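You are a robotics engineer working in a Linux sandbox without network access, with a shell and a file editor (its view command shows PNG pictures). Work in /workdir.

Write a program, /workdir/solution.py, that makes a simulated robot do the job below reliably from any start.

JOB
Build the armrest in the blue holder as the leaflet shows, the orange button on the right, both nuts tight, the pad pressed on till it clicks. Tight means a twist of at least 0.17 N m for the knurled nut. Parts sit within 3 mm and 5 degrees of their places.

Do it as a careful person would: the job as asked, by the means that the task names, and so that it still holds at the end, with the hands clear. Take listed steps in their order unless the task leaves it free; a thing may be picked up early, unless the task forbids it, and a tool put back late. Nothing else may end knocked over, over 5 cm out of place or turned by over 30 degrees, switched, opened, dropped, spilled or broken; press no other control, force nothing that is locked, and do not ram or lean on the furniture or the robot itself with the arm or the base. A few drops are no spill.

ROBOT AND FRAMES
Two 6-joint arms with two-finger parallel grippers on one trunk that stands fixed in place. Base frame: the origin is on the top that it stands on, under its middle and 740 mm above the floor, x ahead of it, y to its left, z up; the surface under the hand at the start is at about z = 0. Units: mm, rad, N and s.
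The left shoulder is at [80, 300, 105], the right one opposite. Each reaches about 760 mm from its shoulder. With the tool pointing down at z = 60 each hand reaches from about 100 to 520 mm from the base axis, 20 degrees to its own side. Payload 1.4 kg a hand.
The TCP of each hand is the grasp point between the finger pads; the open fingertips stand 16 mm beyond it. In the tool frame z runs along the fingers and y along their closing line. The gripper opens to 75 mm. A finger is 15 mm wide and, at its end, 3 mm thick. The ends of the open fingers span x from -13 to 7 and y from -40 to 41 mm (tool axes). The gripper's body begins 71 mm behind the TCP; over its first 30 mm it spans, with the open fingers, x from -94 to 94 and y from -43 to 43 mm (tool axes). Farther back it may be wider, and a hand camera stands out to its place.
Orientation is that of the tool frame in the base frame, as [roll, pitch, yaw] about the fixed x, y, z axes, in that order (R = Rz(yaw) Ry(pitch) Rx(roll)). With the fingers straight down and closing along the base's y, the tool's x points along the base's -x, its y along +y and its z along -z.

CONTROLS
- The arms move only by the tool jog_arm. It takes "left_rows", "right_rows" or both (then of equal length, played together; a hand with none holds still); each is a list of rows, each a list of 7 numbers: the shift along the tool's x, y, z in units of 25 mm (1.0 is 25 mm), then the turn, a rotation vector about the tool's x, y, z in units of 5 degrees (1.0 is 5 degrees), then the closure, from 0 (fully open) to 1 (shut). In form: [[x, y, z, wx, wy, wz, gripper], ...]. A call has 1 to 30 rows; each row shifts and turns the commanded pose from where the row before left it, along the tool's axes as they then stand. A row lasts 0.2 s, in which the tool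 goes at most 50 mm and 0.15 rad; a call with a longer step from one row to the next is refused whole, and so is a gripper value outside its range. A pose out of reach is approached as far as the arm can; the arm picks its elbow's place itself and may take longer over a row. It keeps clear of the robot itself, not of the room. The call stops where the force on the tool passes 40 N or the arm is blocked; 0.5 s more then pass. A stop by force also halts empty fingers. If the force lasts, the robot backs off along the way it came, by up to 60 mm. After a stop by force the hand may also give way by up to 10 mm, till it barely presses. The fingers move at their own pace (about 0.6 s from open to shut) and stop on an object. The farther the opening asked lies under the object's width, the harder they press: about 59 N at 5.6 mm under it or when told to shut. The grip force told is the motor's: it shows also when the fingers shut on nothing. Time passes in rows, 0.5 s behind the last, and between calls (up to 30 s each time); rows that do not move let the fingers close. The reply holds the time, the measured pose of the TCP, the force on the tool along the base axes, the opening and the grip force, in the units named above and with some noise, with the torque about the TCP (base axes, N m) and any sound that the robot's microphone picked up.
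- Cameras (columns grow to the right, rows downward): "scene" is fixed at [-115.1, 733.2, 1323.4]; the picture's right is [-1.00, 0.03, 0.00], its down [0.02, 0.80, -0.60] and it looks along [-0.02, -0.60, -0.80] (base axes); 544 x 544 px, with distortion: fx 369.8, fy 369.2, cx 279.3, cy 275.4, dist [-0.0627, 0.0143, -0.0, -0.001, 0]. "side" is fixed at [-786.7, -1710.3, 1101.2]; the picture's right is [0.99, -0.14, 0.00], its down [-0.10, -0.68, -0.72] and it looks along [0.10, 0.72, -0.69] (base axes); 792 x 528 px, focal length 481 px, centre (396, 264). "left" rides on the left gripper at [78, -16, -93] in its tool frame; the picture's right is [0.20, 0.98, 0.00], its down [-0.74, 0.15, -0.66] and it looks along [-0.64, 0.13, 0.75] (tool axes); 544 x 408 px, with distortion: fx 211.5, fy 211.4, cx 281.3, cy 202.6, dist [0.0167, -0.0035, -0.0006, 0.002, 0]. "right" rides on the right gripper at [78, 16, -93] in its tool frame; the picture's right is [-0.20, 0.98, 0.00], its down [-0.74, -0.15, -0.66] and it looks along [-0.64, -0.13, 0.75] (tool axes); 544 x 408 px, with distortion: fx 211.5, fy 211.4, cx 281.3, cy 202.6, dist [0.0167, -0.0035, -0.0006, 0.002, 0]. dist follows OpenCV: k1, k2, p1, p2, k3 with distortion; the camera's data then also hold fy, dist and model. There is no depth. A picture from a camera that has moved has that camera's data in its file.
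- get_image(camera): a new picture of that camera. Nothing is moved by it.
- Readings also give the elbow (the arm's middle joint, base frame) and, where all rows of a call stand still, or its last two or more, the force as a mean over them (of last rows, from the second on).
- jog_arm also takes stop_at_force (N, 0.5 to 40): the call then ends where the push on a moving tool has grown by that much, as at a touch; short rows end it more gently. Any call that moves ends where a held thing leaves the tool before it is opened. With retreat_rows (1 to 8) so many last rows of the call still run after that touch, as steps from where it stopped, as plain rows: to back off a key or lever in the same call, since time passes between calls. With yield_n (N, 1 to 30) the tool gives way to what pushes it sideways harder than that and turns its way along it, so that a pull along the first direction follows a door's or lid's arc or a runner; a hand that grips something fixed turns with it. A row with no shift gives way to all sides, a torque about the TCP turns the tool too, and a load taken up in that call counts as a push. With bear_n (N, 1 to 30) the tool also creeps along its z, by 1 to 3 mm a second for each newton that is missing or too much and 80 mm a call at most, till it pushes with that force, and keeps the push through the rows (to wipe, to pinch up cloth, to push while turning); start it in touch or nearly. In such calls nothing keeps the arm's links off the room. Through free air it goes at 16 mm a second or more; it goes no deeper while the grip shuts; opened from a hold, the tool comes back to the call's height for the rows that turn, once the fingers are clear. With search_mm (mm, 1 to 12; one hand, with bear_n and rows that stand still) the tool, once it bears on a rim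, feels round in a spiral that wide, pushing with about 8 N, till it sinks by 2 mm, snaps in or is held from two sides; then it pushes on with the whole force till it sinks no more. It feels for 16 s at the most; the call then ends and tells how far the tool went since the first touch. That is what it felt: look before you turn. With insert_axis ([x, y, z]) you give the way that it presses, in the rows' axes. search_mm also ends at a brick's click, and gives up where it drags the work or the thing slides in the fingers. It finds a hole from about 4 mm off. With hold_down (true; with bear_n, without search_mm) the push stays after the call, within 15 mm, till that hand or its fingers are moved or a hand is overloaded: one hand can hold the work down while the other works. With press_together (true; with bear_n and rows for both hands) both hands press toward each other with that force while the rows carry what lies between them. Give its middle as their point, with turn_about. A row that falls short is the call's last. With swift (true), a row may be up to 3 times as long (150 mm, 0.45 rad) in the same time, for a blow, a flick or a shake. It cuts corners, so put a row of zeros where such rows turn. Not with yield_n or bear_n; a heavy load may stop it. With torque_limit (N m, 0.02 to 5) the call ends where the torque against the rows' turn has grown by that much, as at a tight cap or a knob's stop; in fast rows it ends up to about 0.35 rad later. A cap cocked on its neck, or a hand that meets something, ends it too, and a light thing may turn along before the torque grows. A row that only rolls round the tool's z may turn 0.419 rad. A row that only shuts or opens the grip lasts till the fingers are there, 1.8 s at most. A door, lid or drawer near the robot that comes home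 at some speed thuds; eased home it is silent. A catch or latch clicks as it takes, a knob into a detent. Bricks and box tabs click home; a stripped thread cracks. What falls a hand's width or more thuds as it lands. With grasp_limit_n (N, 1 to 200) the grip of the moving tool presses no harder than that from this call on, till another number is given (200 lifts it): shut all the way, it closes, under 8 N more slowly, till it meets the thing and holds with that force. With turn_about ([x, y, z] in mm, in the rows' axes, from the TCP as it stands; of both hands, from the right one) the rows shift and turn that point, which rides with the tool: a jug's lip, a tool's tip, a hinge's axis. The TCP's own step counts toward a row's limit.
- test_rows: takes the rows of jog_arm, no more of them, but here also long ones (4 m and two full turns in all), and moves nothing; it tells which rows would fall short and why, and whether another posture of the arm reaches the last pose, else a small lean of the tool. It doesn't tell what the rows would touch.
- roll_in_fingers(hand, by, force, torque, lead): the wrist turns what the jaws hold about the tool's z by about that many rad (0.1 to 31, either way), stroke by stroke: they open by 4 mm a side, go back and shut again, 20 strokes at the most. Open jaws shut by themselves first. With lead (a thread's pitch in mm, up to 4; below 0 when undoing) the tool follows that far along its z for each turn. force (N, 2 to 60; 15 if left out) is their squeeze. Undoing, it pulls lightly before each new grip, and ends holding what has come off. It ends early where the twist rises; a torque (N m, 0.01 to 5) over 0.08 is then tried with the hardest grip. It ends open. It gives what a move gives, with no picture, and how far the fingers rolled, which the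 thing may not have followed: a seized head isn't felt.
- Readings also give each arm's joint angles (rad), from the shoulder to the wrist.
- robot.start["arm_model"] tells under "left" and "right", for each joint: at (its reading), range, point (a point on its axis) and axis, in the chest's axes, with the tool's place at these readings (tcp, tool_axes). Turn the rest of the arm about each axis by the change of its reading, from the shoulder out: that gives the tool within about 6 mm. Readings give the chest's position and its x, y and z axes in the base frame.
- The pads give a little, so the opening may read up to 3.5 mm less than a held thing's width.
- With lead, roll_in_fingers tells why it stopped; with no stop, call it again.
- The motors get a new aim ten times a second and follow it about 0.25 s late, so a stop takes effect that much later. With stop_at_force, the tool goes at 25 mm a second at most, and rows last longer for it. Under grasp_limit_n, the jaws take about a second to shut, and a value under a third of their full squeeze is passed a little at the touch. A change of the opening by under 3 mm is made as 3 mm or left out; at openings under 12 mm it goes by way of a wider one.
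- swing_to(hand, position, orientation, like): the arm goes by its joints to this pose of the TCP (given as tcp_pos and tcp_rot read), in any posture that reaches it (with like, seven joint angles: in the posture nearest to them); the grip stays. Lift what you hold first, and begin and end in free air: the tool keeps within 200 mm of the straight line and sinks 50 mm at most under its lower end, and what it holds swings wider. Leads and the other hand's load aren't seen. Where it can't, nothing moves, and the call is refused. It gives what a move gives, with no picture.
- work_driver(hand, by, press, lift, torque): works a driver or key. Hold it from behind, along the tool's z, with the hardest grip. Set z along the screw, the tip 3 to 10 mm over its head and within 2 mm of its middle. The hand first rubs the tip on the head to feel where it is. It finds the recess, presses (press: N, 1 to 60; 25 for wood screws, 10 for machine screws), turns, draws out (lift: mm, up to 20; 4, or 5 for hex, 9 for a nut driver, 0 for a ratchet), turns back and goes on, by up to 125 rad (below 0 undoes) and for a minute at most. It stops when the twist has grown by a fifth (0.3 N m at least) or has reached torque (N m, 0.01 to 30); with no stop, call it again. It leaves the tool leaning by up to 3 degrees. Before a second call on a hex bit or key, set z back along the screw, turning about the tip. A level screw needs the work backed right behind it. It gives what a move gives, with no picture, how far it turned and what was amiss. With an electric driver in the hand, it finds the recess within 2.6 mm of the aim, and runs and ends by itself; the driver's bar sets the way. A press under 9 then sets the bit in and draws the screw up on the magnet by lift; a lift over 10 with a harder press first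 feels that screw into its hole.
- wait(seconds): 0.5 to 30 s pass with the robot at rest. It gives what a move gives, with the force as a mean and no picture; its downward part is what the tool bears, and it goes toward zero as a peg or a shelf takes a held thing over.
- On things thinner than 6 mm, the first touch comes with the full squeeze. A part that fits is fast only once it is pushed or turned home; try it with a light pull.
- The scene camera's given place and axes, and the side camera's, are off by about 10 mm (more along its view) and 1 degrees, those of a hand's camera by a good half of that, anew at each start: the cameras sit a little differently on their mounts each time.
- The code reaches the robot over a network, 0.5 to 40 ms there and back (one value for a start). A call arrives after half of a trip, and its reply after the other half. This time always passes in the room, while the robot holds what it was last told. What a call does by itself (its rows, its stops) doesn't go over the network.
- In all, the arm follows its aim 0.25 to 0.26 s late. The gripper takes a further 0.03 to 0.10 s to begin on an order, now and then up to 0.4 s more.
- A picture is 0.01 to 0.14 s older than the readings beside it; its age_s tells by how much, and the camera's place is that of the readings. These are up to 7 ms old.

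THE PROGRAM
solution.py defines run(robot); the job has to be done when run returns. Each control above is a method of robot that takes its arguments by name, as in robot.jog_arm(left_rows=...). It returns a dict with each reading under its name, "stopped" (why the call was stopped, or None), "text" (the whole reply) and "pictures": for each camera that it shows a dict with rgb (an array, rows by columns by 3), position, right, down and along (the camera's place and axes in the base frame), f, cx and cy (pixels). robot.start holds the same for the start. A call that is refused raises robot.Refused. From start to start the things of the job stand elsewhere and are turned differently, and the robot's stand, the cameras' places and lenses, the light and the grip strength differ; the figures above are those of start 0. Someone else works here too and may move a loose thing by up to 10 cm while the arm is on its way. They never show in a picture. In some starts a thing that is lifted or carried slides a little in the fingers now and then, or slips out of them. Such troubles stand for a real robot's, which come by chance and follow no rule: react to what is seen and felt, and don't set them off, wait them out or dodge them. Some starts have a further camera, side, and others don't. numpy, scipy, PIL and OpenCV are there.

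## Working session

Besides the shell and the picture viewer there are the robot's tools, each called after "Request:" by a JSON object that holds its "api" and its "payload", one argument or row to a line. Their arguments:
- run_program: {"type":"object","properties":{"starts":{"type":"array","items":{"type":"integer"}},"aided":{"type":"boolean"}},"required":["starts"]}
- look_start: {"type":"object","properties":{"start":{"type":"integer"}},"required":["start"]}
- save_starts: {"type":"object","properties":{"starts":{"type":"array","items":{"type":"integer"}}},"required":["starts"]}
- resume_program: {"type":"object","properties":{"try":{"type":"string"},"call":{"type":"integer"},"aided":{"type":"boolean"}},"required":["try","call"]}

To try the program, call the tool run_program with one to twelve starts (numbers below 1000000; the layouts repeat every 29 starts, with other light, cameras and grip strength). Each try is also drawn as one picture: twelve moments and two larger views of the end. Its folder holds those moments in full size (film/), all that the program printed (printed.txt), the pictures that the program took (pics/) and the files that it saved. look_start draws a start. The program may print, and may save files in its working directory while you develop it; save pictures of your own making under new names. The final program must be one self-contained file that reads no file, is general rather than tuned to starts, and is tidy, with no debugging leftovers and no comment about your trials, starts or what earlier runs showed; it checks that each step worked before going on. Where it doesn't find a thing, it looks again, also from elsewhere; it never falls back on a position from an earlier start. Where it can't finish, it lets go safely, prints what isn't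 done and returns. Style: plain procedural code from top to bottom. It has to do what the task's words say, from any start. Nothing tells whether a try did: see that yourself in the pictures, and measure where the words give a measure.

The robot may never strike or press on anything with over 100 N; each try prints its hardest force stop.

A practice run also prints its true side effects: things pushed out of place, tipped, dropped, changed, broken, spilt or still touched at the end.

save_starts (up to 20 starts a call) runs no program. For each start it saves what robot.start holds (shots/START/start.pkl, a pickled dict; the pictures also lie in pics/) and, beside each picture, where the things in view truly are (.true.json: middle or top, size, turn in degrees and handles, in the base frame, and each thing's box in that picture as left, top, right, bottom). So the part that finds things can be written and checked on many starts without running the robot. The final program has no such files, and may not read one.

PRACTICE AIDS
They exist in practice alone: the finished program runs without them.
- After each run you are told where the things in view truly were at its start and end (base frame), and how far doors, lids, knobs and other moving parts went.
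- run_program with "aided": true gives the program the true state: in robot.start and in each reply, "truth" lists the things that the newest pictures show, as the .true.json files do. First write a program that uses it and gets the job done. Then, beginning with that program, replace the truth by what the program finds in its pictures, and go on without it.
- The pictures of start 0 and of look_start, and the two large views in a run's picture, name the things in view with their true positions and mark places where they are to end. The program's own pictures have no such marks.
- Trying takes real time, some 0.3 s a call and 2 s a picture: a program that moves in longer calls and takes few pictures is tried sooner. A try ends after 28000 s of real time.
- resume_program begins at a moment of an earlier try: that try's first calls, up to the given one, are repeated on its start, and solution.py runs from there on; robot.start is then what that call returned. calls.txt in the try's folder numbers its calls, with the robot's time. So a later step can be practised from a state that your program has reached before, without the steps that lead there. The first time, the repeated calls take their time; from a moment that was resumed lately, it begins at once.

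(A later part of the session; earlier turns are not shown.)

View /workdir/view/a.png

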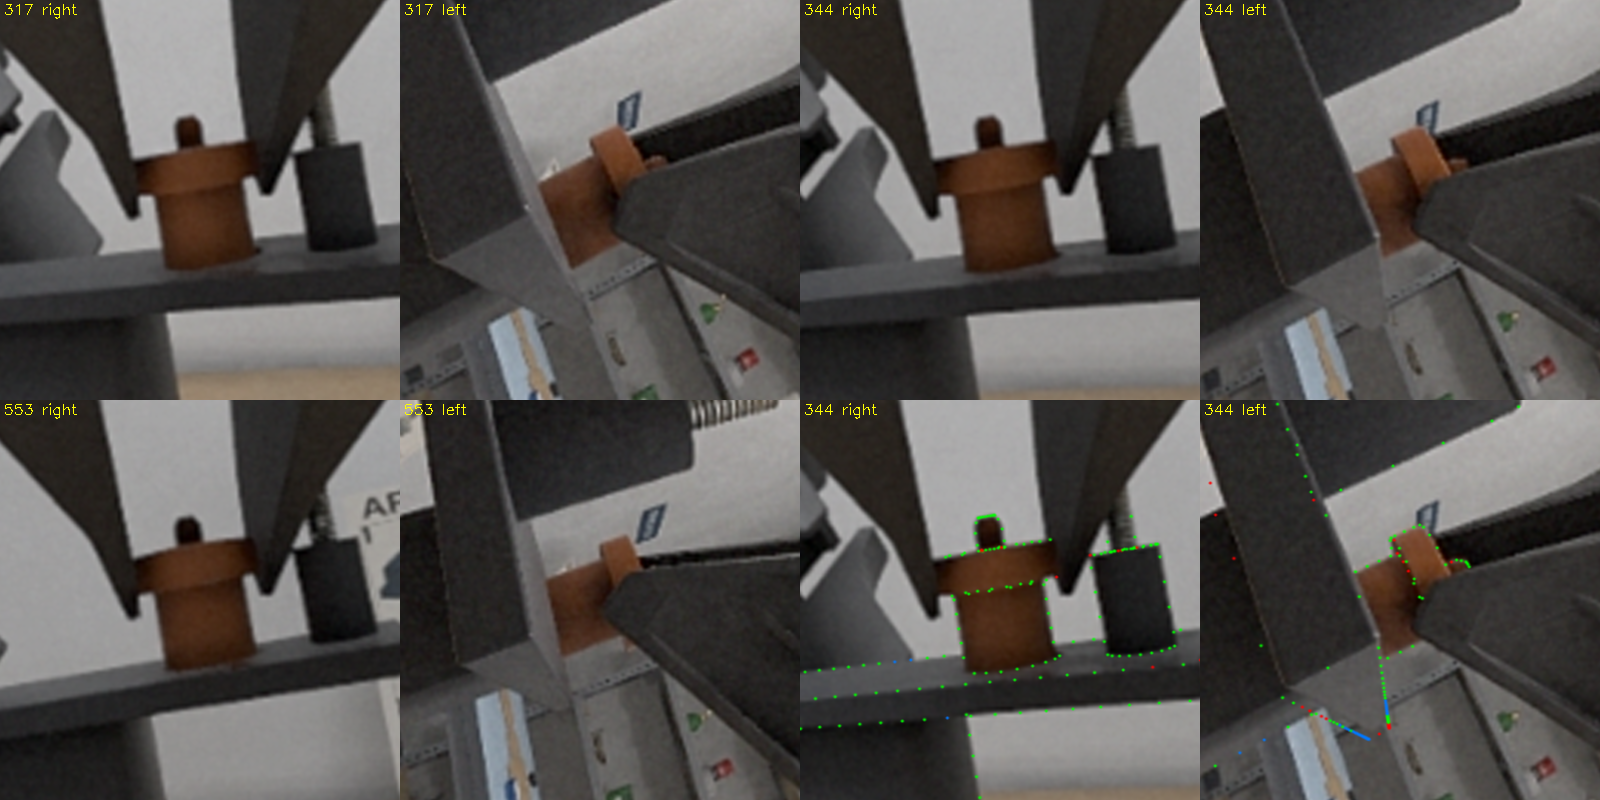

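```bash
cd /workdir && wc -l src/*.py && ls dev runs | head -150
```

```text
   167 src/a_geo.py
    85 src/b_shapes.py
    67 src/c_parts.py
   312 src/d_arm.py
   357 src/e_see.py
   224 src/f_find.py
   135 src/g_plan.py
    55 src/h_steer.py
   164 src/h_z_look.py
   332 src/i_handle.py
    75 src/j_nuts.py
   196 src/k_job.py
  2169 total
dev:
b.py
base0.py
body.py
build.py
cal.py
cal2.py
cal3.py
cal4.py
calls.py
cam.py
carve.pkl
carve.py
carve2.py
d2.py
diag.py
dims.pkl
dims.py
e.py
ed.py
feas.py
fit_006_start0.pkl
fit_006_start29.pkl
fitdims.py
fitfinger.py
fitk.py
ft.py
fv.py
j.py
k0.py
kin.py
lay.py
lib.py
mon.sh
mont.py
mv.py
odd.py
raw.py
rc.py
replay.py
res.py
rm.py
sfm.py
sfm_006_start0.pkl
sfm_006_start29.pkl
show.py
showclose.py
sol.py
sol2.py
spy.py
sv.py
t.py
t2.py
t3.py
t4.py
truth.py
tt.py
x_body.py
x_close.py
x_coax.py
x_fine.py
x_job.py
x_lean.py
x_nut.py
x_nut2.py
x_nut3.py
x_pad.py
x_phys.py
x_survey.py
zoom.py

runs:
003_start0
004_start0
005_start0
006_start0
006_start29
007_start0
008_start0
009_start0
010_start0
011_start0
012_start0
013_start0
014_start0
015_start0
016_start0
017_start0
018_start0
019_start0
020_start0
021_start0
022_start0
023_start0
024_start0
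025_start0
026_start0
027_start0
028_start0
028_start13
028_start17
028_start24
028_start26
028_start4
029_start59
029_start60
029_start61
029_start63
029_start64
029_start65
029_start66
029_start67
029_start68
029_start69
029_start70
029_start72
030_start116
030_start120
030_start129
031_start116
031_start117
031_start120
031_start122
031_start127
031_start129
032_start118
032_start121
032_start123
032_start125
032_start139
032_start140
033_start121
034_start121
035_start0
036_start0
037_start121
038_start121
039_start121
040_start121
041_start146
041_start147
041_start148
041_start149
041_start151
041_start152
042_start121
```

```bash
cd /workdir && cat src/a_geo.py src/b_shapes.py src/c_parts.py
```

```text
"""Builds the armrest in the blue holder, step by step as the leaflet shows.

The hand cameras calibrate the arms and find the parts by matching edge models.
Every part is then picked up, measured in the fingers and guided onto its seat.
Units are mm, rad, N and s; poses are 4 x 4 matrices in the base frame.
"""
import itertools
from types import SimpleNamespace

import cv2
import numpy as np
from scipy.sparse.csgraph import dijkstra
from scipy.spatial import ConvexHull
from scipy.spatial.transform import Rotation

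DEG = np.pi / 180
UP = np.array([0., 0., 1.])
HANDS = ("left", "right")
OTHER = {"left": "right", "right": "left"}

state = SimpleNamespace(robot=None, reading=None, arms={}, things={}, missing={}, fitted=[], stopovers={}, clicks=0,
                        rng=np.random.default_rng(0))


class Trouble(Exception):
    """A step did not go as planned."""


# ---------------------------------------------------------------- geometry

def turn(axis, angle):
    """Rotation matrices about the x (0), y (1) or z (2) axis."""
    angle = np.asarray(angle, float)
    i, j = (axis + 1) % 3, (axis + 2) % 3
    R = np.zeros(angle.shape + (3, 3))
    R[..., axis, axis] = 1
    R[..., i, i] = R[..., j, j] = np.cos(angle)
    R[..., j, i] = np.sin(angle)
    R[..., i, j] = -R[..., j, i]
    return R


def frame(p=(0, 0, 0), R=np.eye(3)):
    p = np.asarray(p, float)
    T = np.zeros(np.broadcast_shapes(p.shape[:-1], R.shape[:-2]) + (4, 4))
    T[..., :3, :3], T[..., :3, 3], T[..., 3, 3] = R, p, 1
    return T


def inverse(T):
    R = np.swapaxes(T[..., :3, :3], -1, -2)
    return frame(-(R @ T[..., :3, 3:])[..., 0], R)


def carry(T, points):
    return np.asarray(points, float) @ np.swapaxes(T[..., :3, :3], -1, -2) + (
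        T[..., None, :3, 3] if T.ndim > 2 else T[:3, 3])


def shifted(T, by):
    return frame(T[..., :3, 3] + by, T[..., :3, :3])


def nudged(T, d):
    """T shifted by d[:3] and turned by d[3:] about its own origin, both along the base axes."""
    return frame(T[:3, 3] + d[:3], Rotation.from_rotvec(d[3:]).as_matrix() @ T[:3, :3])


def gap(A, B):
    """The nudge that takes pose A to pose B."""
    return np.r_[B[:3, 3] - A[:3, 3], Rotation.from_matrix(B[:3, :3] @ A[:3, :3].T).as_rotvec()]


def unit(v):
    return v / np.maximum(np.linalg.norm(v, axis=-1, keepdims=True), 1e-9)


def norm(v):
    return np.linalg.norm(v, axis=-1)


def heading(T):
    return np.arctan2(T[1, 0], T[0, 0])


def pointing(yaw, lean, roll=0.):
    """Tool axes: fingers down, leaned towards the direction yaw, then rolled about themselves."""
    return turn(2, yaw) @ turn(1, np.pi - np.asarray(lean)) @ turn(2, roll)


# ---------------------------------------------------------------- arm kinematics

MIRROR = {"left": -1, "right": 1}
FOOT = {"left": np.array([60., 300., 105.]), "right": np.array([60., -300., 105.])}
UPPER_ARM, FOREARM, WRIST, TOOL = 264., np.array([-60., 0., 245.]), 74., np.array([44., 0., 166.35])
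LOWEST = np.array([-2.4, -1.3, .35, -1.5, .3, -2.0])
HIGHEST = np.array([2.4, 2.0, 2.85, 1.5, 2.84, 2.0])
LINK_MASS = (0., 1.47, .98, .47, .4, .7)

# What the readings leave out: joint offsets, sag under load, gear slack, and the seats of the camera and the arm.
OFFSET, SAG, SLACK, MOUNT, SEAT = (slice(i, i + 6) for i in range(0, 30, 6))
USUAL_ERRORS = np.r_[np.zeros(6), 0, .0009, .0005, .0085, .017, 0, -.0025, -.0008, -.0004, -.001, -.0014, -.0012, np.zeros(12)]
ERROR_SPREAD = np.r_[np.full(6, .04), 1e-5, .001, .002, .004, .005, 1e-5, np.full(6, .0006),
                     7, 5, 7, .007, .007, .007, 8, 5, 5, .015, .015, 1e-5]


def foot_of(hand, as_read):
    """Where the arm is mounted, as the robot's readings take it or as the cameras have found it."""
    return frame(FOOT[hand]) if as_read else nudged(frame(FOOT[hand]), state.arms[hand].errors[SEAT])


def linkage(hand, q, as_read=False):
    """A point on each joint's axis, the axes and the tool pose, for one or many sets of joint angles."""
    s, q, foot = MIRROR[hand], np.asarray(q, float), foot_of(hand, as_read)
    R = foot[:3, :3] @ turn(2, s * q[..., 0])
    swing_axis, pitch_axis, shoulder = s * R[..., 2], R[..., 1], foot[:3, 3] + 20 * R[..., 0]
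    R = R @ turn(1, q[..., 1])
    elbow = shoulder + UPPER_ARM * R[..., 2]
    R = R @ turn(1, q[..., 2])
    wrist = elbow + R @ FOREARM
    R = R @ turn(1, q[..., 3])
    centre, swivel_axis = wrist + WRIST * R[..., 2], s * R[..., 0]
    R = R @ turn(0, s * (q[..., 4] - np.pi / 2)) @ turn(2, s * q[..., 5])
    points = np.stack([foot[:3, 3] + 0 * shoulder, shoulder, elbow, wrist, centre, centre], -2)
    axes = np.stack([swing_axis, pitch_axis, pitch_axis, pitch_axis, swivel_axis, s * R[..., 2]], -2)
    return points, axes, frame(centre + R @ TOOL, R)


def solve_joints(hand, T, as_read=False):
    """Joint angles for one or many tool poses; NaN where the arm is too short."""
    T = inverse(foot_of(hand, as_read)) @ T
    s, R = MIRROR[hand], T[..., :3, :3]
    w = T[..., :3, 3] - R @ TOOL
    swing = np.arctan2(w[..., 1], w[..., 0])
    M = turn(2, -swing) @ R
    pitch = (np.arctan2(M[..., 0, 2], M[..., 2, 2]) + 1) % (2 * np.pi) - 1
    r, z = norm(w[..., :2]) - 20 - WRIST * np.sin(pitch), w[..., 2] - WRIST * np.cos(pitch)
    length = norm(FOREARM)
    cosine = (r * r + z * z - UPPER_ARM ** 2 - length ** 2) / (2 * UPPER_ARM * length)
    bend = np.arccos(np.where(abs(cosine) <= 1, cosine, np.nan))
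    shoulder = np.arctan2(r, z) - np.arctan2(length * np.sin(bend), UPPER_ARM + length * np.cos(bend))
    elbow = bend - np.arctan2(FOREARM[0], FOREARM[2])
    return np.stack([s * swing, shoulder, elbow, pitch - shoulder - elbow,
                     np.pi / 2 - s * np.arcsin(np.clip(M[..., 1, 2], -1, 1)),
                     s * np.arctan2(M[..., 1, 0], M[..., 1, 1])], -1)


def jacobian(hand, q, point):
    """How a point on the tool shifts and turns with each joint (6 x 6)."""
    points, axes, _ = linkage(hand, q)
    return np.c_[np.cross(axes, point - points), axes].T


def load_torque(hand, q, burden):
    """The torque (N m) on each joint from a burden: a mass (kg) times its place [x, y, z, 1] in the tool frame."""
    points, axes, T = linkage(hand, q)
    return (np.cross((T @ burden)[..., None, :3] - burden[3] * points, -9.81e-3 * UP) * axes).sum(-1)


def own_weight(hand, q, burden):
    """The torque (N m) that the weight of the arm and of its burden puts on each joint."""
    points, axes, T = linkage(hand, q)
    middles = (points + np.roll(points, -1, -2)) / 2
    middles[..., 5, :] = points[..., 5, :] + 80 * T[..., :3, 2]
    mass = np.array(LINK_MASS)[:, None]
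    beyond = np.flip(np.cumsum(np.flip(mass * middles, -2), -2), -2) - np.cumsum(mass[::-1], 0)[::-1] * points
    return (np.cross(beyond, -9.81e-3 * UP) * axes).sum(-1) + load_torque(hand, q, burden)


# ---------------------------------------------------------------- shapes

def block(x, y, z):
    """Corners of a box; a single number stands for a width that is centred on zero."""
    spans = [(-s / 2, s / 2) if np.isscalar(s) else s for s in (x, y, z)]
    return np.array(list(itertools.product(*spans)), float)


def circle(x, y, z, diameter, sides=20):
    a = np.arange(sides) * 2 * np.pi / sides
    return np.c_[x + diameter / 2 * np.cos(a), y + diameter / 2 * np.sin(a), z + 0 * a]


def peg(x, y, *levels):
    """Corners of an upright round piece, given as (height, diameter) levels."""
    return np.vstack([circle(x, y, z, diameter) for z, diameter in levels])


def oblong(x, y, z):
    return block(x, y, (z, z))[[0, 4, 6, 2]]


def rounded(x, y, z, radius):
    """Corners of a box from height zero to z whose edges are all rounded."""
    a, b = (angles.ravel() for angles in np.meshgrid(*[np.arange(4) * np.pi / 6] * 2))
    bulge = np.unique(np.c_[np.cos(a) * np.cos(b), np.cos(a) * np.sin(b), np.sin(a)].round(6), axis=0)
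    return np.vstack([corner + np.sign(corner) * (bulge - 1) * radius for corner in block(x, y, z)]) + UP * z / 2


def tube(x, y, z, radius):
    """Corners of a box from height zero to z whose upright edges are rounded."""
    corners = rounded(x, y, z, radius)
    return np.c_[corners[:, :2], np.where(corners[:, 2] > z / 2, z, 0)][abs(abs(corners[:, 2] - z / 2) - z / 2 + radius) < .01]


def bevelled(x, y, z, bevel):
    """Corners of a box whose top edges are cut off."""
    return np.vstack([block(x, y, (z[0], z[1] - bevel)), oblong(np.add(x, (bevel, -bevel)), np.add(y, (bevel, -bevel)), z[1])])


def facets(corners):
    """The planes of a convex piece and its edges, each with the normals of the faces on both sides."""
    hull = ConvexHull(corners)
    edges = []
    for i, (triangle, neighbours) in enumerate(zip(hull.simplices, hull.neighbors)):
        for k, j in enumerate(neighbours):
            if i < j and hull.equations[i, :3] @ hull.equations[j, :3] < .999:
                edges.append((*corners[np.delete(triangle, k)], hull.equations[i, :3], hull.equations[j, :3]))
    return np.unique(hull.equations.round(4), axis=0), edges


def depth(pieces, points):
    """How far the points lie outside the nearest convex piece (below zero: inside)."""
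    return np.min([(points @ planes[:, :3].T + planes[:, 3]).max(-1) for planes in pieces], 0)


def shape(*pieces, rims=(), spacing=5., edges_above=-np.inf, tilts=(), leans=(), centre=None, coiled=False, shiny=False, deck=0., **traits):
    """A solid of convex pieces, with points along its edges and along the rims of its holes."""
    solids, edges = zip(*map(facets, pieces))
    edges = sum(edges, [])
    for rim, side in rims:
        edges += [(a, b, side, side) for a, b in zip(rim, np.roll(rim, 1, 0))]
    rows = []
    for a, b, n1, n2 in edges:
        count = max(1, round(norm(b - a) / spacing))
        rows += [(a + (b - a) * (i + .5) / count, unit(b - a), n1, n2, np.full(3, norm(b - a) / count))
                 for i in range(count)]
    at, along, n1, n2, length = np.array(rows).transpose(1, 0, 2)
    on_rim = (n1 == n2).all(1)
    angles = (np.arange(8)[:, None, None] + .5) * np.pi / 4
    buried = (depth(solids, at + .4 * (np.cos(angles) * n1 + np.sin(angles) * np.cross(along, n1))) < 0).sum(0)
    sharp = on_rim | ((n1 * n2).sum(1) < .82)
    keep = (on_rim | np.where(sharp, (buried != 4) & (buried < 8), buried <= 4)) & (at[:, 2] > edges_above)
    corners = np.vstack(pieces)
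    middle = (corners.min(0) + corners.max(0)) / 2
    outline = np.vstack([corners, at[keep]])
    outline = outline[np.unique((outline / 12).round(), axis=0, return_index=True)[1]]
    rests = [turn(axis, angle * DEG) for axis, angle in [(0, 0), *tilts, *leans]]
    rests = [frame(-np.r_[(R @ middle)[:2], (corners @ R[2]).min()], R) for R in rests]
    return SimpleNamespace(pieces=solids, rests=rests[:1 + len(tilts)], leans=rests[1 + len(tilts):], centre=middle if centre is None else np.array(centre, float),
                            corners=corners, middle=middle, reach=norm(corners - middle).max(), outline=outline,
                           at=at[keep], along=along[keep], n1=n1[keep], n2=n2[keep], sharp=sharp[keep] & (not coiled), coiled=coiled, shiny=shiny, deck=deck,
                           length=length[keep, 0], on_rim=on_rim[keep], **traits)


# ---------------------------------------------------------------- the things on the table

def site(point, axis, width, bite, dislike=0.):
    """A place to grip: the fingers close along that axis, and the point lies bite mm beyond the TCP."""
    return SimpleNamespace(point=np.array(point, float), axis=axis, width=width, bite=bite, dislike=dislike)


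STUD_X, BUTTON_X, HEAD_TOP, STUD_TOP = 75., 47., 101., 135.
ROUND = 24
SHAPES = {
    "holder": shape(block((-26.5, 134), 95, (0, 11.7)), bevelled((-20, -4), (-41, 41), (11.7, 42), 2),
                    *[bevelled((-4, 30), y, (11.7, 42), 2) for y in ((25.7, 41), (-41, -25.7))],
                    *[peg(x, 0, (11.7, 7.8), (23.3, 7.8), (26, 4.4)) for x in (60, 100)],
                    *[block((43, 66.5), y, (0, 7.8)) for y in ((47.5, 70), (-70, -47.5))],
                    *[peg(55.5, y, (7.8, 10), (10, 10)) for y in (59, -59)], spins=1, deck=11.7),
    "bracket": shape(block((3, 120), 50, (0, 6)), block(6, 50, (0, 48)),
                     np.vstack([block(6, 40, (48, 163)), oblong(2.5, 36.5, 165)]),
                     rims=[(circle(x, 0, 6, 9.5), UP) for x in (60, 100)], spins=1, mass=.55, shiny=True, centre=(28, 0, 44), tilts=[(0, 90), (0, -90), (1, -90)],
                     sites=[site((0, 0, z), 0, 6, 2) for z in (75, 110, 145)] + [site((0, 0, z), 1, 40, 6) for z in (75, 110, 145)]
                     + [site((x, 0, 3), 2, 6, 2) for x in (40, 80)] + [site((0, 0, 30), 1, 50, 6), site((35, 0, 4), 1, 50, 12, 5)]),
    "sleeve": shape(rounded(54, 24, 40, 2), spacing=4, spins=2, mass=.04, tilts=[(0, 90), (1, 90)],
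                    rims=[(oblong(40.7, 6.6, z), side * UP) for z, side in ((40, 1), (0, -1))],
                    sites=[site((x, 0, 22), 1, 24, 5) for x in (-10, 0, 10)] + [site((0, 0, 22), 0, 54, 8, .3)]),
    "column": shape(tube(56.1, 26.1, 95, 1.8), block(176, 40, (95, HEAD_TOP)),
                    *[peg(x, 0, (HEAD_TOP, 13.8), (121, 13.8)) for x in (STUD_X, -STUD_X)],
                    *[peg(x, 0, (121, 5.5), (133.7, 5.5), (STUD_TOP, 4)) for x in (STUD_X, -STUD_X)],
                    rims=[(circle(BUTTON_X, 0, z, 21.3), side * UP) for z, side in ((HEAD_TOP, 1), (95, -1))],
                    spins=1, mass=.15, centre=(0, 0, 65), tilts=[(0, 85.7), (0, -85.7)],
                    sites=[site((x, 0, 98), 1, 40, 3, .3) for x in (0, -25, 25, -55, 55)] + [site((0, 0, z), axis, width, bite)
                           for z in (45, 65) for axis, width, bite in ((1, 26, 4), (0, 56, 7))]),
    "button": shape(peg(0, 0, (0, 14), (2.8, 20), (22, 20)), peg(0, 0, (22, 28), (30, 28)),
                    peg(0, 0, (30, 6), (35.3, 6), (37.2, 3.8)), spacing=3, spins=ROUND, mass=.015,
                    tilts=[(0, 78.5), (0, 162)],
                    sites=[site((0, 0, 27), 1, 28, 11)]),
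    "spring": shape(peg(0, 0, (0, 10.8), (11.5, 10.8)), spacing=1.5, spins=ROUND, mass=.002, coiled=True, tilts=[(0, 90)],
                    sites=[site((0, 0, 8.5), 1, 10.8, 12.5), site((0, 0, 5.75), 2, 11.5, 14, 4), site((0, 0, 5.75), 2, 11.5, 17, 8)]),
    "cover": shape(block(183, 47, (0, 26)), rims=[(circle(x, 0, 26, 7.6), UP) for x in (STUD_X, -STUD_X)],
                   spins=2, mass=.06, tilts=[(0, 90)], sites=[site((x, 0, 15), 1, 47, 6) for x in (0, -30, 30, -60, 60)]),
    "nut": shape(peg(0, 0, (.1, 22.5), (10.9, 22.5)), spacing=3, spins=ROUND, mass=.02, tilts=[(0, 90)], leans=[(0, 36)],
                 rims=[(circle(0, 0, z, 6.5), side * UP) for z, side in ((11, 1), (0, -1))],
                 sites=[site((0, 0, 7.5), 1, 21.8, 11.5), site((0, 0, 9), 1, 21.8, 12.5, 4)]),
    "pad": shape(rounded(215, 58, 31, 4.7), spins=2, mass=.1, tilts=[(0, 90)], sites=[site((x, 0, 17), 1, 58, 6) for x in (0, -35, 35, -70, 70)]),
    "stand": shape(block(120, 70, (0, 11.7)), block(38.5, 5, (11.7, 31)), spins=2, deck=11.7),
    "board": shape(block(210, 50, (0, 8)), spins=2, deck=8.),
    "leaflet": shape(np.vstack([block((-96, 96), 420, (0, 4)), oblong((57, 61), 420, 258)]), spacing=10, spins=1),
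    "wall": shape(block((0, 50), 3000, (0, 900)), spacing=500),
}
KINDS = {name: name.split()[-1] for name in ("leaflet", "holder", "pad", "column", "cover", "button", "sleeve", "board", "stand",
                                             "bracket", "first nut", "second nut", "spring")}

# Brightness, redness and yellowness against the table's, as logarithms, and how much each of them varies.
COLOURS = {
    "table": ((-.05, 0, 0), (.2, .017, .03)),
    "holder": ((-.52, -.29, -.44), (.35, .06, .08)),
    "bracket": ((.16, -.095, -.175), (.45, .028, .048)),
    "sleeve": ((.1, -.072, -.108), (.4, .027, .045)),
    "column": ((-.97, -.085, -.175), (.3, .045, .075)),
    "button": ((-.35, .32, .47), (.45, .09, .17)),
    "spring": ((0, -.08, -.15), (.35, .03, .055)),
    "cover": ((-.05, -.124, -.245), (.28, .02, .035)),
    "nut": ((-.42, .1, .56), (.4, .05, .18)),
    "pad": ((-.84, -.11, -.22), (.28, .03, .045)),
    "stand": ((-.05, .052, .14), (.24, .02, .042)),
    "board": ((.1, .035, .106), (.2, .018, .042)),
}
```

```bash
cd /workdir && cat src/d_arm.py
```

```text
# ---------------------------------------------------------------- the robot's own body

FULL_OPENING = 75.
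FINGER_LEVELS = ((15.6, (-6.7, 5), (0, 2.9)), (-11.6, (-30.4, 5.4), (.9, 7.4)), (-38, (-54.6, 5.5), (2.6, 18.3)),
                 (-54, (-92, 6), (3, 26)))
FINGER = [np.vstack([oblong(x, y, z) for z, x, y in pair]) for pair in zip(FINGER_LEVELS, FINGER_LEVELS[1:])]
FINGERS = {side: shape(*[piece * (1, side, 1) for piece in FINGER], spacing=3, edges_above=-34) for side in (1, -1)}
FINGER_BALLS = np.array([(x, thick / 2, z, thick / 2) for z, back, thick in (
    (14.2, -8, 3), (9, -12.5, 4), (2, -18.5, 5.2), (-7, -26.5, 6.8), (-18, -36, 10), (-30, -47, 15), (-43, -68, 21))
    for x in np.linspace(back + thick / 2, 5.4 - thick / 2, 3 + (z < 0))])
BODY_BALLS = np.array([(x, y, -72, 18) for x in (-80, -57, -33, -10) for y in (-32, -11, 11, 32)]
                      + [(-44, 0, z, 38) for z in (-110, -140, -170)]
                      + [(x, 0, -122 + x / 6, 14) for x in (0, 22, 44, 66)], float)
# Spheres round the links: the joint before, the distances along the link and towards its back, and the radius.
UPPER_ARM_RADIUS = 50.
LINK_BALLS = np.array([(3, 37, 0, 40), (3, 74, 0, 38), (3, 74, 42, 36), (3, 74, 68, 38), (3, 35, 38, 32)]
                      + [(2, 252 - 40 * i, 9.8 * i, 40) for i in range(6)] + [(2, 20, 35, 46)]
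                      + [(1, 44 * i, 0, UPPER_ARM_RADIUS) for i in range(1, 7)])
SURE_RADIUS, LOW_THINGS = 230., 16.
BEARINGS = turn(2, np.arange(-60, 61, 10) * DEG)[..., 0].T
PARKED = np.array([-1., -.55, 1.72, 1.35, 1.57, 0.])
WRIST_OFF_AXIS = 65.  # any nearer to the first joint's axis, and the tool's pose no longer tells where the elbow is
FIXTURES = [np.array([[*FOOT[hand][:2], z, 62] for z in (0, 50, 100)]) for hand in HANDS] + [
    np.array([[0, 0, z, 60 if z == 0 else 32] for z in range(0, 900, 40)], float)]
FOOT_PLATES, BARRED_TO_HANDS = (
    [SimpleNamespace(shape=shape(box), pose=frame(FOOT[hand] * (1, 1, 0)), hand=None) for hand in HANDS]
    for box in (block(84, 210, (0, 22)), block(84, 222, (0, 66))))


def hand_balls(hand, opening):
    """Spheres (x, y, z, radius in tool axes) that stand for the gripper and its camera."""
    finger = FINGER_BALLS + (0, opening / 2, 0, 0)
    return np.vstack([finger, finger * (1, -1, 1, 1), BODY_BALLS, (86, 18 * MIRROR[hand], -104, 22)])


def arm_balls(hand, q, opening):
    """Centres and radii of the spheres that stand for a whole arm, for one or many sets of joint angles."""
    points, axes, T = linkage(hand, q)
    balls = hand_balls(hand, opening)
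    starts = points[..., LINK_BALLS[:, 0].astype(int), :]
    along = unit(points[..., LINK_BALLS[:, 0].astype(int) + 1, :] - starts)
    links = starts + LINK_BALLS[:, 1:2] * along + LINK_BALLS[:, 2:3] * np.cross(along, axes[..., 1:2, :])
    return np.concatenate([carry(T, balls[:, :3]), links], -2), np.r_[balls[:, 3], LINK_BALLS[:, 3]]


def room_to(things, centres, radii, table=0.):
    """The distance of each sphere from the nearest of the things and from a table at that height."""
    room = centres[..., 2] - radii - table
    radii = np.broadcast_to(radii, room.shape)
    for thing in things:
        local = carry(inverse(thing.pose), centres)
        near = norm(local - thing.shape.middle) < thing.shape.reach + radii + 40
        if near.any():
            room[near] = np.minimum(room[near], depth(thing.shape.pieces, local[near]) - radii[near])
    return room


def room_between(centres, radii, balls):
    """The least distance between each set of spheres and some fixed spheres."""
    squares = (centres ** 2).sum(-1)[..., None] - 2 * centres @ balls[:, :3].T + (balls[:, :3] ** 2).sum(-1)
    return (np.sqrt(np.maximum(squares, 0)) - balls[:, 3] - radii[:, None]).min((-1, -2))


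def standing(*but):
    """The things that have been found and that no hand holds."""
    return [thing for thing in state.things.values() if thing.hand is None and not any(thing is b for b in but)]


def robot_room(hand, q, centres, radii, other_q=None):
    """The distance of an arm's spheres from the mast, the arms' feet, its own axis and the other arm."""
    arm, other = state.arms[hand], state.arms[OTHER[hand]]
    balls = np.column_stack(arm_balls(other.hand, other.q if other_q is None else other_q, other.opening))
    grip, (points, _, tool) = slice(-len(LINK_BALLS)), linkage(hand, q)
    as_read = carry(linkage(hand, q - arm.errors[OFFSET], as_read=True)[2] @ inverse(tool), centres[..., grip, :])
    return np.min([room_between(centres, radii, FIXTURES[2]), norm(points[..., 4, :2] - FOOT[hand][:2]) - WRIST_OFF_AXIS,
                   room_between(centres, radii + 25, FIXTURES[HANDS.index(other.hand)]),
                   room_between(centres[..., :-13, :], radii[:-13] + 10, FIXTURES[HANDS.index(hand)]),
                   room_between(centres[..., 1::3, :], radii[1::3] + 25, balls[1::3]),
                   room_to(BARRED_TO_HANDS, as_read, radii[grip], -np.inf).min(-1)], 0)


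def room_to_unseen(hand, centres, radii):
    """The distance of an arm's spheres from wherever the things that have not been found might stand."""
    height = max([SHAPES[KINDS[name]].corners[:, 2].max() for name in state.missing if name != "leaflet"], default=0)
    room = (centres[..., 2] - radii - height)[..., radii < UPPER_ARM_RADIUS].min(-1)
    if "leaflet" in state.missing:
        room = np.minimum(room, (state.sure_room - centres @ BEARINGS - radii[:, None]).min((-1, -2)))
    return room


def travel_room(hand, q):
    """The free room round the arm, and round what it holds, at each set of joint angles."""
    arm = state.arms[hand]
    centres, radii = arm_balls(hand, q, arm.opening)
    others = standing()
    room = np.min([room_to(others, centres, radii, LOW_THINGS).min(-1), robot_room(hand, q, centres, radii),
                   room_to_unseen(hand, centres, radii)], 0)
    if arm.load:
        outline = carry(linkage(hand, q)[2] @ arm.load.pose, arm.load.shape.outline)
        other = state.arms[OTHER[hand]]
        balls = np.vstack(FIXTURES + [np.column_stack(arm_balls(other.hand, other.q, other.opening))[1::2]])
        room = np.min([room, room_to(others, outline, 0.).min(-1),
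                       room_between(outline, np.full(outline.shape[-2], 5.), balls)], 0)
    return room


# ---------------------------------------------------------------- calibration model

GEAR_PLAY = np.array([.0028, .001, .0012, .0012, .0016, .0012])


def true_angles(hand, motors, way, burden):
    """Where the links are when the motors read so and last went that way."""
    errors = state.arms[hand].errors
    return motors + errors[OFFSET] + errors[SAG] * own_weight(hand, motors, burden) + errors[SLACK] * way


def motor_angles(hand, q, way=0.):
    motors = q - state.arms[hand].errors[OFFSET]
    return motors + q - true_angles(hand, motors, way, state.arms[hand].burden)


def joint_margin(hand, q):
    """How far the motors stay from their limits (below zero: out of reach)."""
    motors = q - state.arms[hand].errors[OFFSET]
    return np.nan_to_num(np.minimum(motors - LOWEST, HIGHEST - motors).min(-1), nan=-1)


def note(reading):
    """Takes over a reply's readings."""
    state.reading = reading
    for hand, arm in state.arms.items():
        read = frame(reading[hand + "_tcp_pos"], Rotation.from_euler("xyz", reading[hand + "_tcp_rot"]).as_matrix())
        motors = solve_joints(hand, read, as_read=True)
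        arm.way = np.clip(arm.way + (motors - arm.motors) / GEAR_PLAY, -1, 1)
        arm.motors, arm.read, arm.opening = motors, read, reading[hand + "_width"]
        arm.q = true_angles(hand, motors, arm.way, arm.burden)
        arm.pose = linkage(hand, arm.q)[2]
    return reading


def connect(robot):
    state.robot, state.things, state.missing, state.fitted = robot, {}, dict.fromkeys(KINDS), []
    for hand in HANDS:
        state.arms[hand] = SimpleNamespace(hand=hand, errors=USUAL_ERRORS.copy(), motors=np.zeros(6), way=np.zeros(6),
                                           closure=0., load=None, grip=0., burden=np.zeros(4), stance=None, visited=[PARKED], stops=[],
                                           lag=USUAL_LAG.copy(), lag_doubt=np.diag(LAG_SPREAD ** 2))
    note(robot.start)
    for arm in state.arms.values():
        arm.command, arm.way = arm.read, np.zeros(6)
        picture = robot.start["pictures"][arm.hand]
        arm.mount, arm.size = inverse(arm.read) @ camera_place(picture), picture["rgb"].shape
        arm.lens = np.array([[picture["f"], 0, picture["cx"]], [0, picture.get("fy", picture["f"]), picture["cy"]], [0, 0, 1]])
        arm.dist = np.array(picture.get("dist", np.zeros(5)), float)
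    balls = np.vstack([np.column_stack(arm_balls(hand, state.arms[hand].q, FULL_OPENING)) for hand in HANDS]
                      + [np.r_[FOOT[hand], SURE_RADIUS] for hand in HANDS])
    state.sure_room = (balls[:, :3] @ BEARINGS + balls[:, 3:]).max(0)  # no wall can be nearer than what the arms take up


# ---------------------------------------------------------------- moving

# A soft joint rests away from its command by its friction, a bias and its give under the hand's weight and the load.
STIFFNESS = np.array([80., 80., 80., 10., 10., 10.])
LANDING_SPREAD = np.array([.0025, .004, .004, .0025, .0022, .0025])
USUAL_LAG = np.r_[.008, .012, .016, .016, .014, .012, np.zeros(6), .17, 1]
LAG_SPREAD = np.r_[np.full(6, .004), np.full(6, .004), .08, .4]
HAND_WEIGHT = np.array([0., 0., -40., 1.])


def lag_terms(hand, motors, ways):
    """What each of the arm's lag figures adds to the command, for the motors to get there going those ways."""
    sags = [-load_torque(hand, motors, burden) / STIFFNESS for burden in (HAND_WEIGHT, state.arms[hand].burden)]
    return np.concatenate([np.eye(6) * ways[..., None], np.eye(6) + 0 * ways[..., None], np.stack(sags, -1)], -1)


def learn_lag(hand, command, ways, moved):
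    """Updates the lag figures from where the joints that were to move have come to rest."""
    arm, used = state.arms[hand], ways != 0
    terms = lag_terms(hand, arm.motors, ways)[used]
    seen = (command - arm.motors + .003 * ways * (moved * ways < .001))[used]
    fading = .04 * (np.arange(len(arm.lag)) < 12)
    lag = arm.lag + fading * (USUAL_LAG - arm.lag)
    doubt = arm.lag_doubt + np.diag(fading * LAG_SPREAD ** 2)
    spread = terms @ doubt @ terms.T + np.diag((1.3 * LANDING_SPREAD[used]) ** 2)
    gain, most = doubt @ terms.T @ np.linalg.inv(spread), 2.5 * np.sqrt(np.diag(spread))
    arm.lag, arm.lag_doubt = lag + gain @ (seen - terms @ lag).clip(-most, most), doubt - gain @ terms @ doubt


def spaced(hand, start, waypoints, pace):
    """Motor angles, one set for each row, along straight lines in joint space through the waypoints."""
    path = []
    for last, goal in zip([start, *waypoints], waypoints):
        poses = linkage(hand, np.linspace(last, goal, 9), as_read=True)[2]
        steps = np.array([gap(a, b) for a, b in zip(poses, poses[1:])])
        count = int(8 * max(norm(steps[:, :3]).max() / 48, norm(steps[:, 3:]).max() / .145) / pace) + 1
        path += list(np.linspace(last, goal, count + 1)[1:])


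def rows_for(hand, commands):
    """Rows that lead the commanded pose through the motor angles."""
    arm, rows = state.arms[hand], []
    path = spaced(hand, solve_joints(hand, arm.command, as_read=True), commands, 1.)
    for T in linkage(hand, path, as_read=True)[2]:
        step = inverse(arm.command) @ T
        shift, spin = step[:3, 3].round(1), Rotation.from_matrix(step[:3, :3]).as_rotvec().round(4)
        arm.command = arm.command @ frame(shift, Rotation.from_rotvec(spin).as_matrix())
        rows.append([*shift / 25, *spin / (5 * DEG), arm.closure])
    return rows


def command_anew(hand):
    """Sets the commanded pose afresh, to hold the arm where it is, after rows that were not carried out."""
    arm = state.arms[hand]
    motors = (arm.motors + lag_terms(hand, arm.motors, np.zeros(6)) @ arm.lag).clip(LOWEST, HIGHEST)
    for T in (linkage(hand, motors, as_read=True)[2], arm.read):
        arm.command = T
        try:
            return note(state.robot.swing_to(hand=hand, position=list(T[:3, 3]), like=list(np.insert(motors, 2, 0)),
                                             orientation=list(Rotation.from_matrix(T[:3, :3]).as_euler("xyz"))))
        except state.robot.Refused:
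            continue
    return None


def play(hand, rows, **options):
    """Sends the rows; returns why they were cut short, if they were."""
    for first in range(0, len(rows), 30):
        reply = note(state.robot.jog_arm(**{hand + "_rows": rows[first:first + 30]}, **options))
        state.clicks += "snap" in reply["text"].partition("heard:")[2]
        if reply["stopped"] or "out of reach" in reply["text"]:
            state.arms[hand].stops.append(state.arms[hand].pose)
            command_anew(hand)
            return reply["stopped"] or "out of reach"
    return None


def still(hand, count):
    return [[0.] * 6 + [state.arms[hand].closure]] * count


def drive(hand, path, free=True, forces=np.zeros(3), at=np.zeros(3), **options):
    """Leads the motors along a path, each command ahead by the joint's lag; in free air that lag is learnt.

    With forces, one for each pose on the path, the arm also pushes that way at that point.
    """
    arm = state.arms[hand]
    trail = np.vstack([arm.motors, path])
    ways = np.sign(np.diff(trail, axis=0).round(4))
    pushing = forces @ jacobian(hand, arm.q, at)[:3] / 1000 / STIFFNESS
    commands = path + pushing + lag_terms(hand, path, ways) @ arm.lag
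    taking_up_friction = commands[0] - path[0] + arm.motors
    commands = np.vstack([taking_up_friction, commands]).clip(LOWEST - .03, HIGHEST + .03)
    stopped = play(hand, rows_for(hand, commands) + still(hand, 1), **options)
    if free and not stopped:
        learn_lag(hand, commands[-1], ways[-1] * (ways[-1] == ways[-2:][0]), (arm.motors - trail[-3:][0]))
    return stopped


def leg_is_free(hand, a, b, wanted):
    """Whether the straight line in joint space keeps the wanted room, or at least what its ends have."""
    count = int(abs(b - a).max() / .03) + 3
    room = travel_room(hand, np.linspace(a, b, count))
    away = np.linspace(0, abs(b - a).max(), count) * 40
    return (room >= np.minimum(wanted, np.minimum(room[0] - 1 + away, room[-1] - 1 + away[::-1]))).all()


def route(hand, goal, wanted=22.):
    """Waypoints in joint space from the arm's place to the goal, clear of everything that is known."""
    start = state.arms[hand].q
    if leg_is_free(hand, start, goal, wanted):
        return [goal]
    ends = linkage(hand, np.array([start, goal]))[2]
    raised = [solve_joints(hand, shifted(T, UP * rise - back * T[:3, 2])) for T in ends
              for rise, back in ((40, 0), (90, 0), (160, 0), (0, 50), (50, 50), (120, 50))]
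    near = np.repeat([start, goal], 20, 0) + state.rng.normal(size=(40, 6)) * (.12, .15, .15, .2, .25, .3) - (0, .1, .1, 0, 0, 0)
    tilted = [q - (0, back, 0, up, 0, 0) for q in (start, goal) for back, up in ((.15, 0), (.35, .1), (.6, .2))]
    spread = state.rng.normal(size=(160, 6)) * (.4, .35, .35, .35, .35, .5) - (0, .35, .1, .1, 0, 0)
    between = start + (goal - start) * state.rng.random((160, 1)) + spread * np.linspace(.3, 1.5, 160)[:, None]
    nodes = np.vstack([state.arms[hand].visited[-12:], raised, tilted, near, between])
    nodes = nodes[joint_margin(hand, nodes) > .02]
    nodes = np.vstack([start, goal, nodes[travel_room(hand, nodes) > wanted][:100]])
    lengths = norm((nodes[:, None] - nodes) * (1.5, 1.5, 1.2, .8, .8, .5)) + .1
    checked = set()
    for _ in range(400):
        costs, before = dijkstra(lengths, indices=0, return_predecessors=True)
        if not np.isfinite(costs[1]):
            break
        path = [1]
        while path[0]:
            path.insert(0, before[path[0]])
        for i, j in zip(path, path[1:]):
            if (i, j) not in checked and not leg_is_free(hand, nodes[i], nodes[j], wanted):
                lengths[i, j] = lengths[j, i] = np.inf
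                break
            checked.add((i, j))
        else:
            return list(nodes[path[1:]])
    if wanted > 10:
        return route(hand, goal, wanted / 2)
    raise Trouble(f"no free way for the {hand} arm")


def travel(hand, q):
    """Moves the arm through free air to these joint angles."""
    arm = state.arms[hand]
    waypoints = route(hand, q)
    arm.visited += waypoints
    if drive(hand, spaced(hand, arm.motors, list(motor_angles(hand, np.array(waypoints))), .55 if arm.load else .85)):
        raise Trouble(f"the {hand} arm was stopped on its way")
```

```bash
cd /workdir && cat src/g_plan.py
```

```text
# ---------------------------------------------------------------- choosing grips

BACK_OFF, RISKY = 42., 30.
SWING_LOAD = 2.  # kg mm about the closing line that count as one unit of cost, since they make a part swing in the fingers


def opening_for(width):
    return min(width + 18, FULL_OPENING)


def backed(T, by=BACK_OFF):
    """The tool drawn back along its fingers."""
    return shifted(T, -by * T[..., :3, 2])


def spun(shape, pose):
    """All poses in which the shape looks the same, along a new last batch axis."""
    return pose[..., None, :, :] @ frame(R=turn(2, np.arange(shape.spins) * 2 * np.pi / shape.spins))


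def ease(room, radii):
    """The room round spheres as a share of what they should have: little for a fingertip, more for the bulk."""
    return (room / np.minimum(1 + .6 * radii, 12)).min(-1)


def grips(shape):
    """The ways to grip a shape that stay clear of it, as a table of hand, width, dislike and tool pose in the shape's frame."""
    found, closing = [], (turn(2, -np.pi / 2), np.eye(3), turn(0, np.pi / 2))
    for hand, place in itertools.product(HANDS, shape.sites):
        flips = (0, np.pi) if shape.spins == 1 or place.axis == 2 else (0,)
        leans = np.arange(72 // (shape.spins if place.axis == 2 else 1)) * 5 * DEG
        R = np.concatenate([closing[place.axis] @ turn(2, flip) @ turn(1, leans) for flip in flips])
        holds, balls = frame(place.point - R @ (-1, 0, place.bite), R), hand_balls(hand, opening_for(place.width))
        centres = carry(np.array([holds, backed(holds, BACK_OFF / 2), backed(holds)]), balls[:, :3])
        clear = ease(depth(shape.pieces, centres) - balls[:, 3], balls[:, 3]).min(0)
        found += [(hand, place.width, place.dislike + 1 / min(room, 1), hold) for room, hold in zip(clear, holds) if room > .5]
    return np.array(found, [("hand", "U5"), ("width", float), ("dislike", float), ("hold", float, (4, 4))])


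def along_path(tools, path):
    """The tool poses drawn back and raised by each pair of distances on the path, along a new first axis."""
    return np.array([shifted(backed(tools, back), UP * rise) for back, rise in path])


def awkwardness(hand, tools, path, opening, things):
    """A cost for the path at each tool pose: over RISKY if it is barely within reach or clear, infinite if it is not.

    Poses like those at which the hand has been stopped cost more.
    """
    flat = tools.reshape(-1, 4, 4)
    cost = np.full(len(flat), np.inf)
    able = np.flatnonzero(carry(flat, np.array([(86., 0, -104), (-80, 0, -72)]))[..., 2].min(1) > 18)
    able = able[joint_margin(hand, solve_joints(hand, flat[able])) > 0]
    for batch in np.array_split(able, len(able) // 300 + 1):
        q = solve_joints(hand, along_path(flat[batch], path))
        margin = joint_margin(hand, q).min(0)
        batch, q, margin = batch[margin > .03], q[:, margin > .03], margin[margin > .03]
        centres, radii = arm_balls(hand, q, opening)
        room = ease(room_to(things, centres, radii), radii).min(0)
        clear = room > .2
        room = np.minimum(room[clear], robot_room(hand, q[:, clear], centres[:, clear], radii, PARKED).min(0) / 20)
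        risk = RISKY * (room < .45) + RISKY * (margin[clear] < .06)
        cost[batch[clear]] = np.where(room > .2, 1 / room.clip(.1, 1.5) + .15 / margin[clear].clip(None, .35) + risk, np.inf)
    marks = np.array([(0., 0, 0), (0, 0, -80), (0, 60, 0)])
    for stop in state.arms[hand].stops:
        cost[able] += 6 * np.exp(-(norm(carry(flat[able], marks) - carry(stop, marks)).max(-1) / 80) ** 2)
    return cost.reshape(tools.shape[:-2])


def hold_costs(shape, choices, poses, things, rise=40.):
    """The cost of each grip for a shape at these poses and their likes, if it comes from or goes up by rise."""
    path, likes = ((0, 0), (BACK_OFF / 2, 0), (BACK_OFF, 0), (0, rise / 2), (0, rise)), spun(shape, poses)
    levers = np.cross(choices["hold"][:, :3, 1], shape.centre - carry(choices["hold"], (0, 0, 5))[:, 0])
    costs = abs(likes[..., 2, :3] @ levers.T) * shape.mass / SWING_LOAD
    for hand, width in np.unique(choices[["hand", "width"]]):
        same = (choices["hand"] == hand) & (choices["width"] == width)
        costs[..., same] += awkwardness(hand, likes[..., None, :, :] @ choices["hold"][same], path, opening_for(width), things)
    return costs


def free_spots(thing, count, kinds):
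    """Random poses for the thing on free parts of the table, in the ways to rest that have these numbers."""
    rests, kinds = np.array(thing.shape.rests), state.rng.choice(kinds, 12 * count)
    places = state.rng.uniform((130, -470, 0), (540, 470, 0), (12 * count, 3))
    poses = frame(places, turn(2, state.rng.uniform(0, 2 * np.pi, 12 * count))) @ rests[kinds]
    outlines = carry(poses, thing.shape.outline[::3])
    room = np.minimum(room_to(standing(thing) + FOOT_PLATES, outlines, 0., -np.inf),
                      room_to([state.things["holder"]], outlines, 14., -np.inf))
    return poses[(room.min(-1) > 25) & (norm(outlines[..., :2]).min(-1) > 100)][:count]


def stopovers(thing, choices, ends, things, count):
    """Free spots at which a grip that suits one end of the move (given by its costs there) suits the spot, too."""
    like_now = rest_like(thing.shape, thing.pose)
    spots, chosen = free_spots(thing, count * 6, [0, like_now, *range(len(thing.shape.rests) if like_now else 1)]), []
    for costs in ends:
        able = np.flatnonzero(costs < costs.min() + RISKY / 2)
        few = choices[state.rng.permutation(able)[:max(3, 24 // thing.shape.spins)]]
        chosen += list(np.argsort(hold_costs(thing.shape, few, spots, things).min((1, 2)))[:count // 2])
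    return list(spots[np.unique(chosen)])


def plan_move(thing, goal, rise, later):
    """The first move of the easiest way to the goal, which may lead over places where the thing is gripped anew.

    If the things as they will stand later are given, the thing is only to be set aside until then.
    """
    shape, choices, now = thing.shape, grips(thing.shape), standing(thing)
    always = now + [other for other in later if not any(other is present for present in now)]
    taking = hold_costs(shape, choices, thing.pose, now)
    poses, costs = [thing.pose, goal], [taking.min(0), hold_costs(shape, choices, goal, later or now, rise).min(0)]
    if not np.isfinite(np.min(costs, 1)).all():
        raise Trouble(f"no hand can take the {thing.name} to its seat")
    for count, enough in ((0, 8), (30, 14), (50, 24), (80, 45), (120, np.inf)):
        if count:
            spots = stopovers(thing, choices, costs[:2], always, count // (4 if shape.spins == ROUND else 1))
            spots += state.stopovers.pop(thing.name, [])
            for first in range(0, len(spots), 10):
                costs += list(hold_costs(shape, choices, np.array(spots[first:first + 10]), always).min(1))
            poses += spots
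        table = np.array(costs)
        moves = np.array([(row + table + choices["dislike"]).min(1) for row in table])
        moves[1, 0] += np.inf if later else 0
        lengths, onward = dijkstra(moves, indices=1, return_predecessors=True)
        if lengths[0] < enough:
            break
    else:
        raise Trouble(f"no grip on the {thing.name} leads to its seat")
    best = (table[0] + table[onward[0]] + choices["dislike"]).argmin()
    state.stopovers[thing.name] = [poses[onward[onward[0]]]] if onward[onward[0]] > 1 else []
    hand, width, _, hold = choices[best]
    return SimpleNamespace(hand=str(hand), width=width, hold=spun(shape, np.eye(4))[taking[:, best].argmin()] @ hold,
                           goal=poses[onward[0]] if onward[0] > 1 else None, cost=lengths[0])
```

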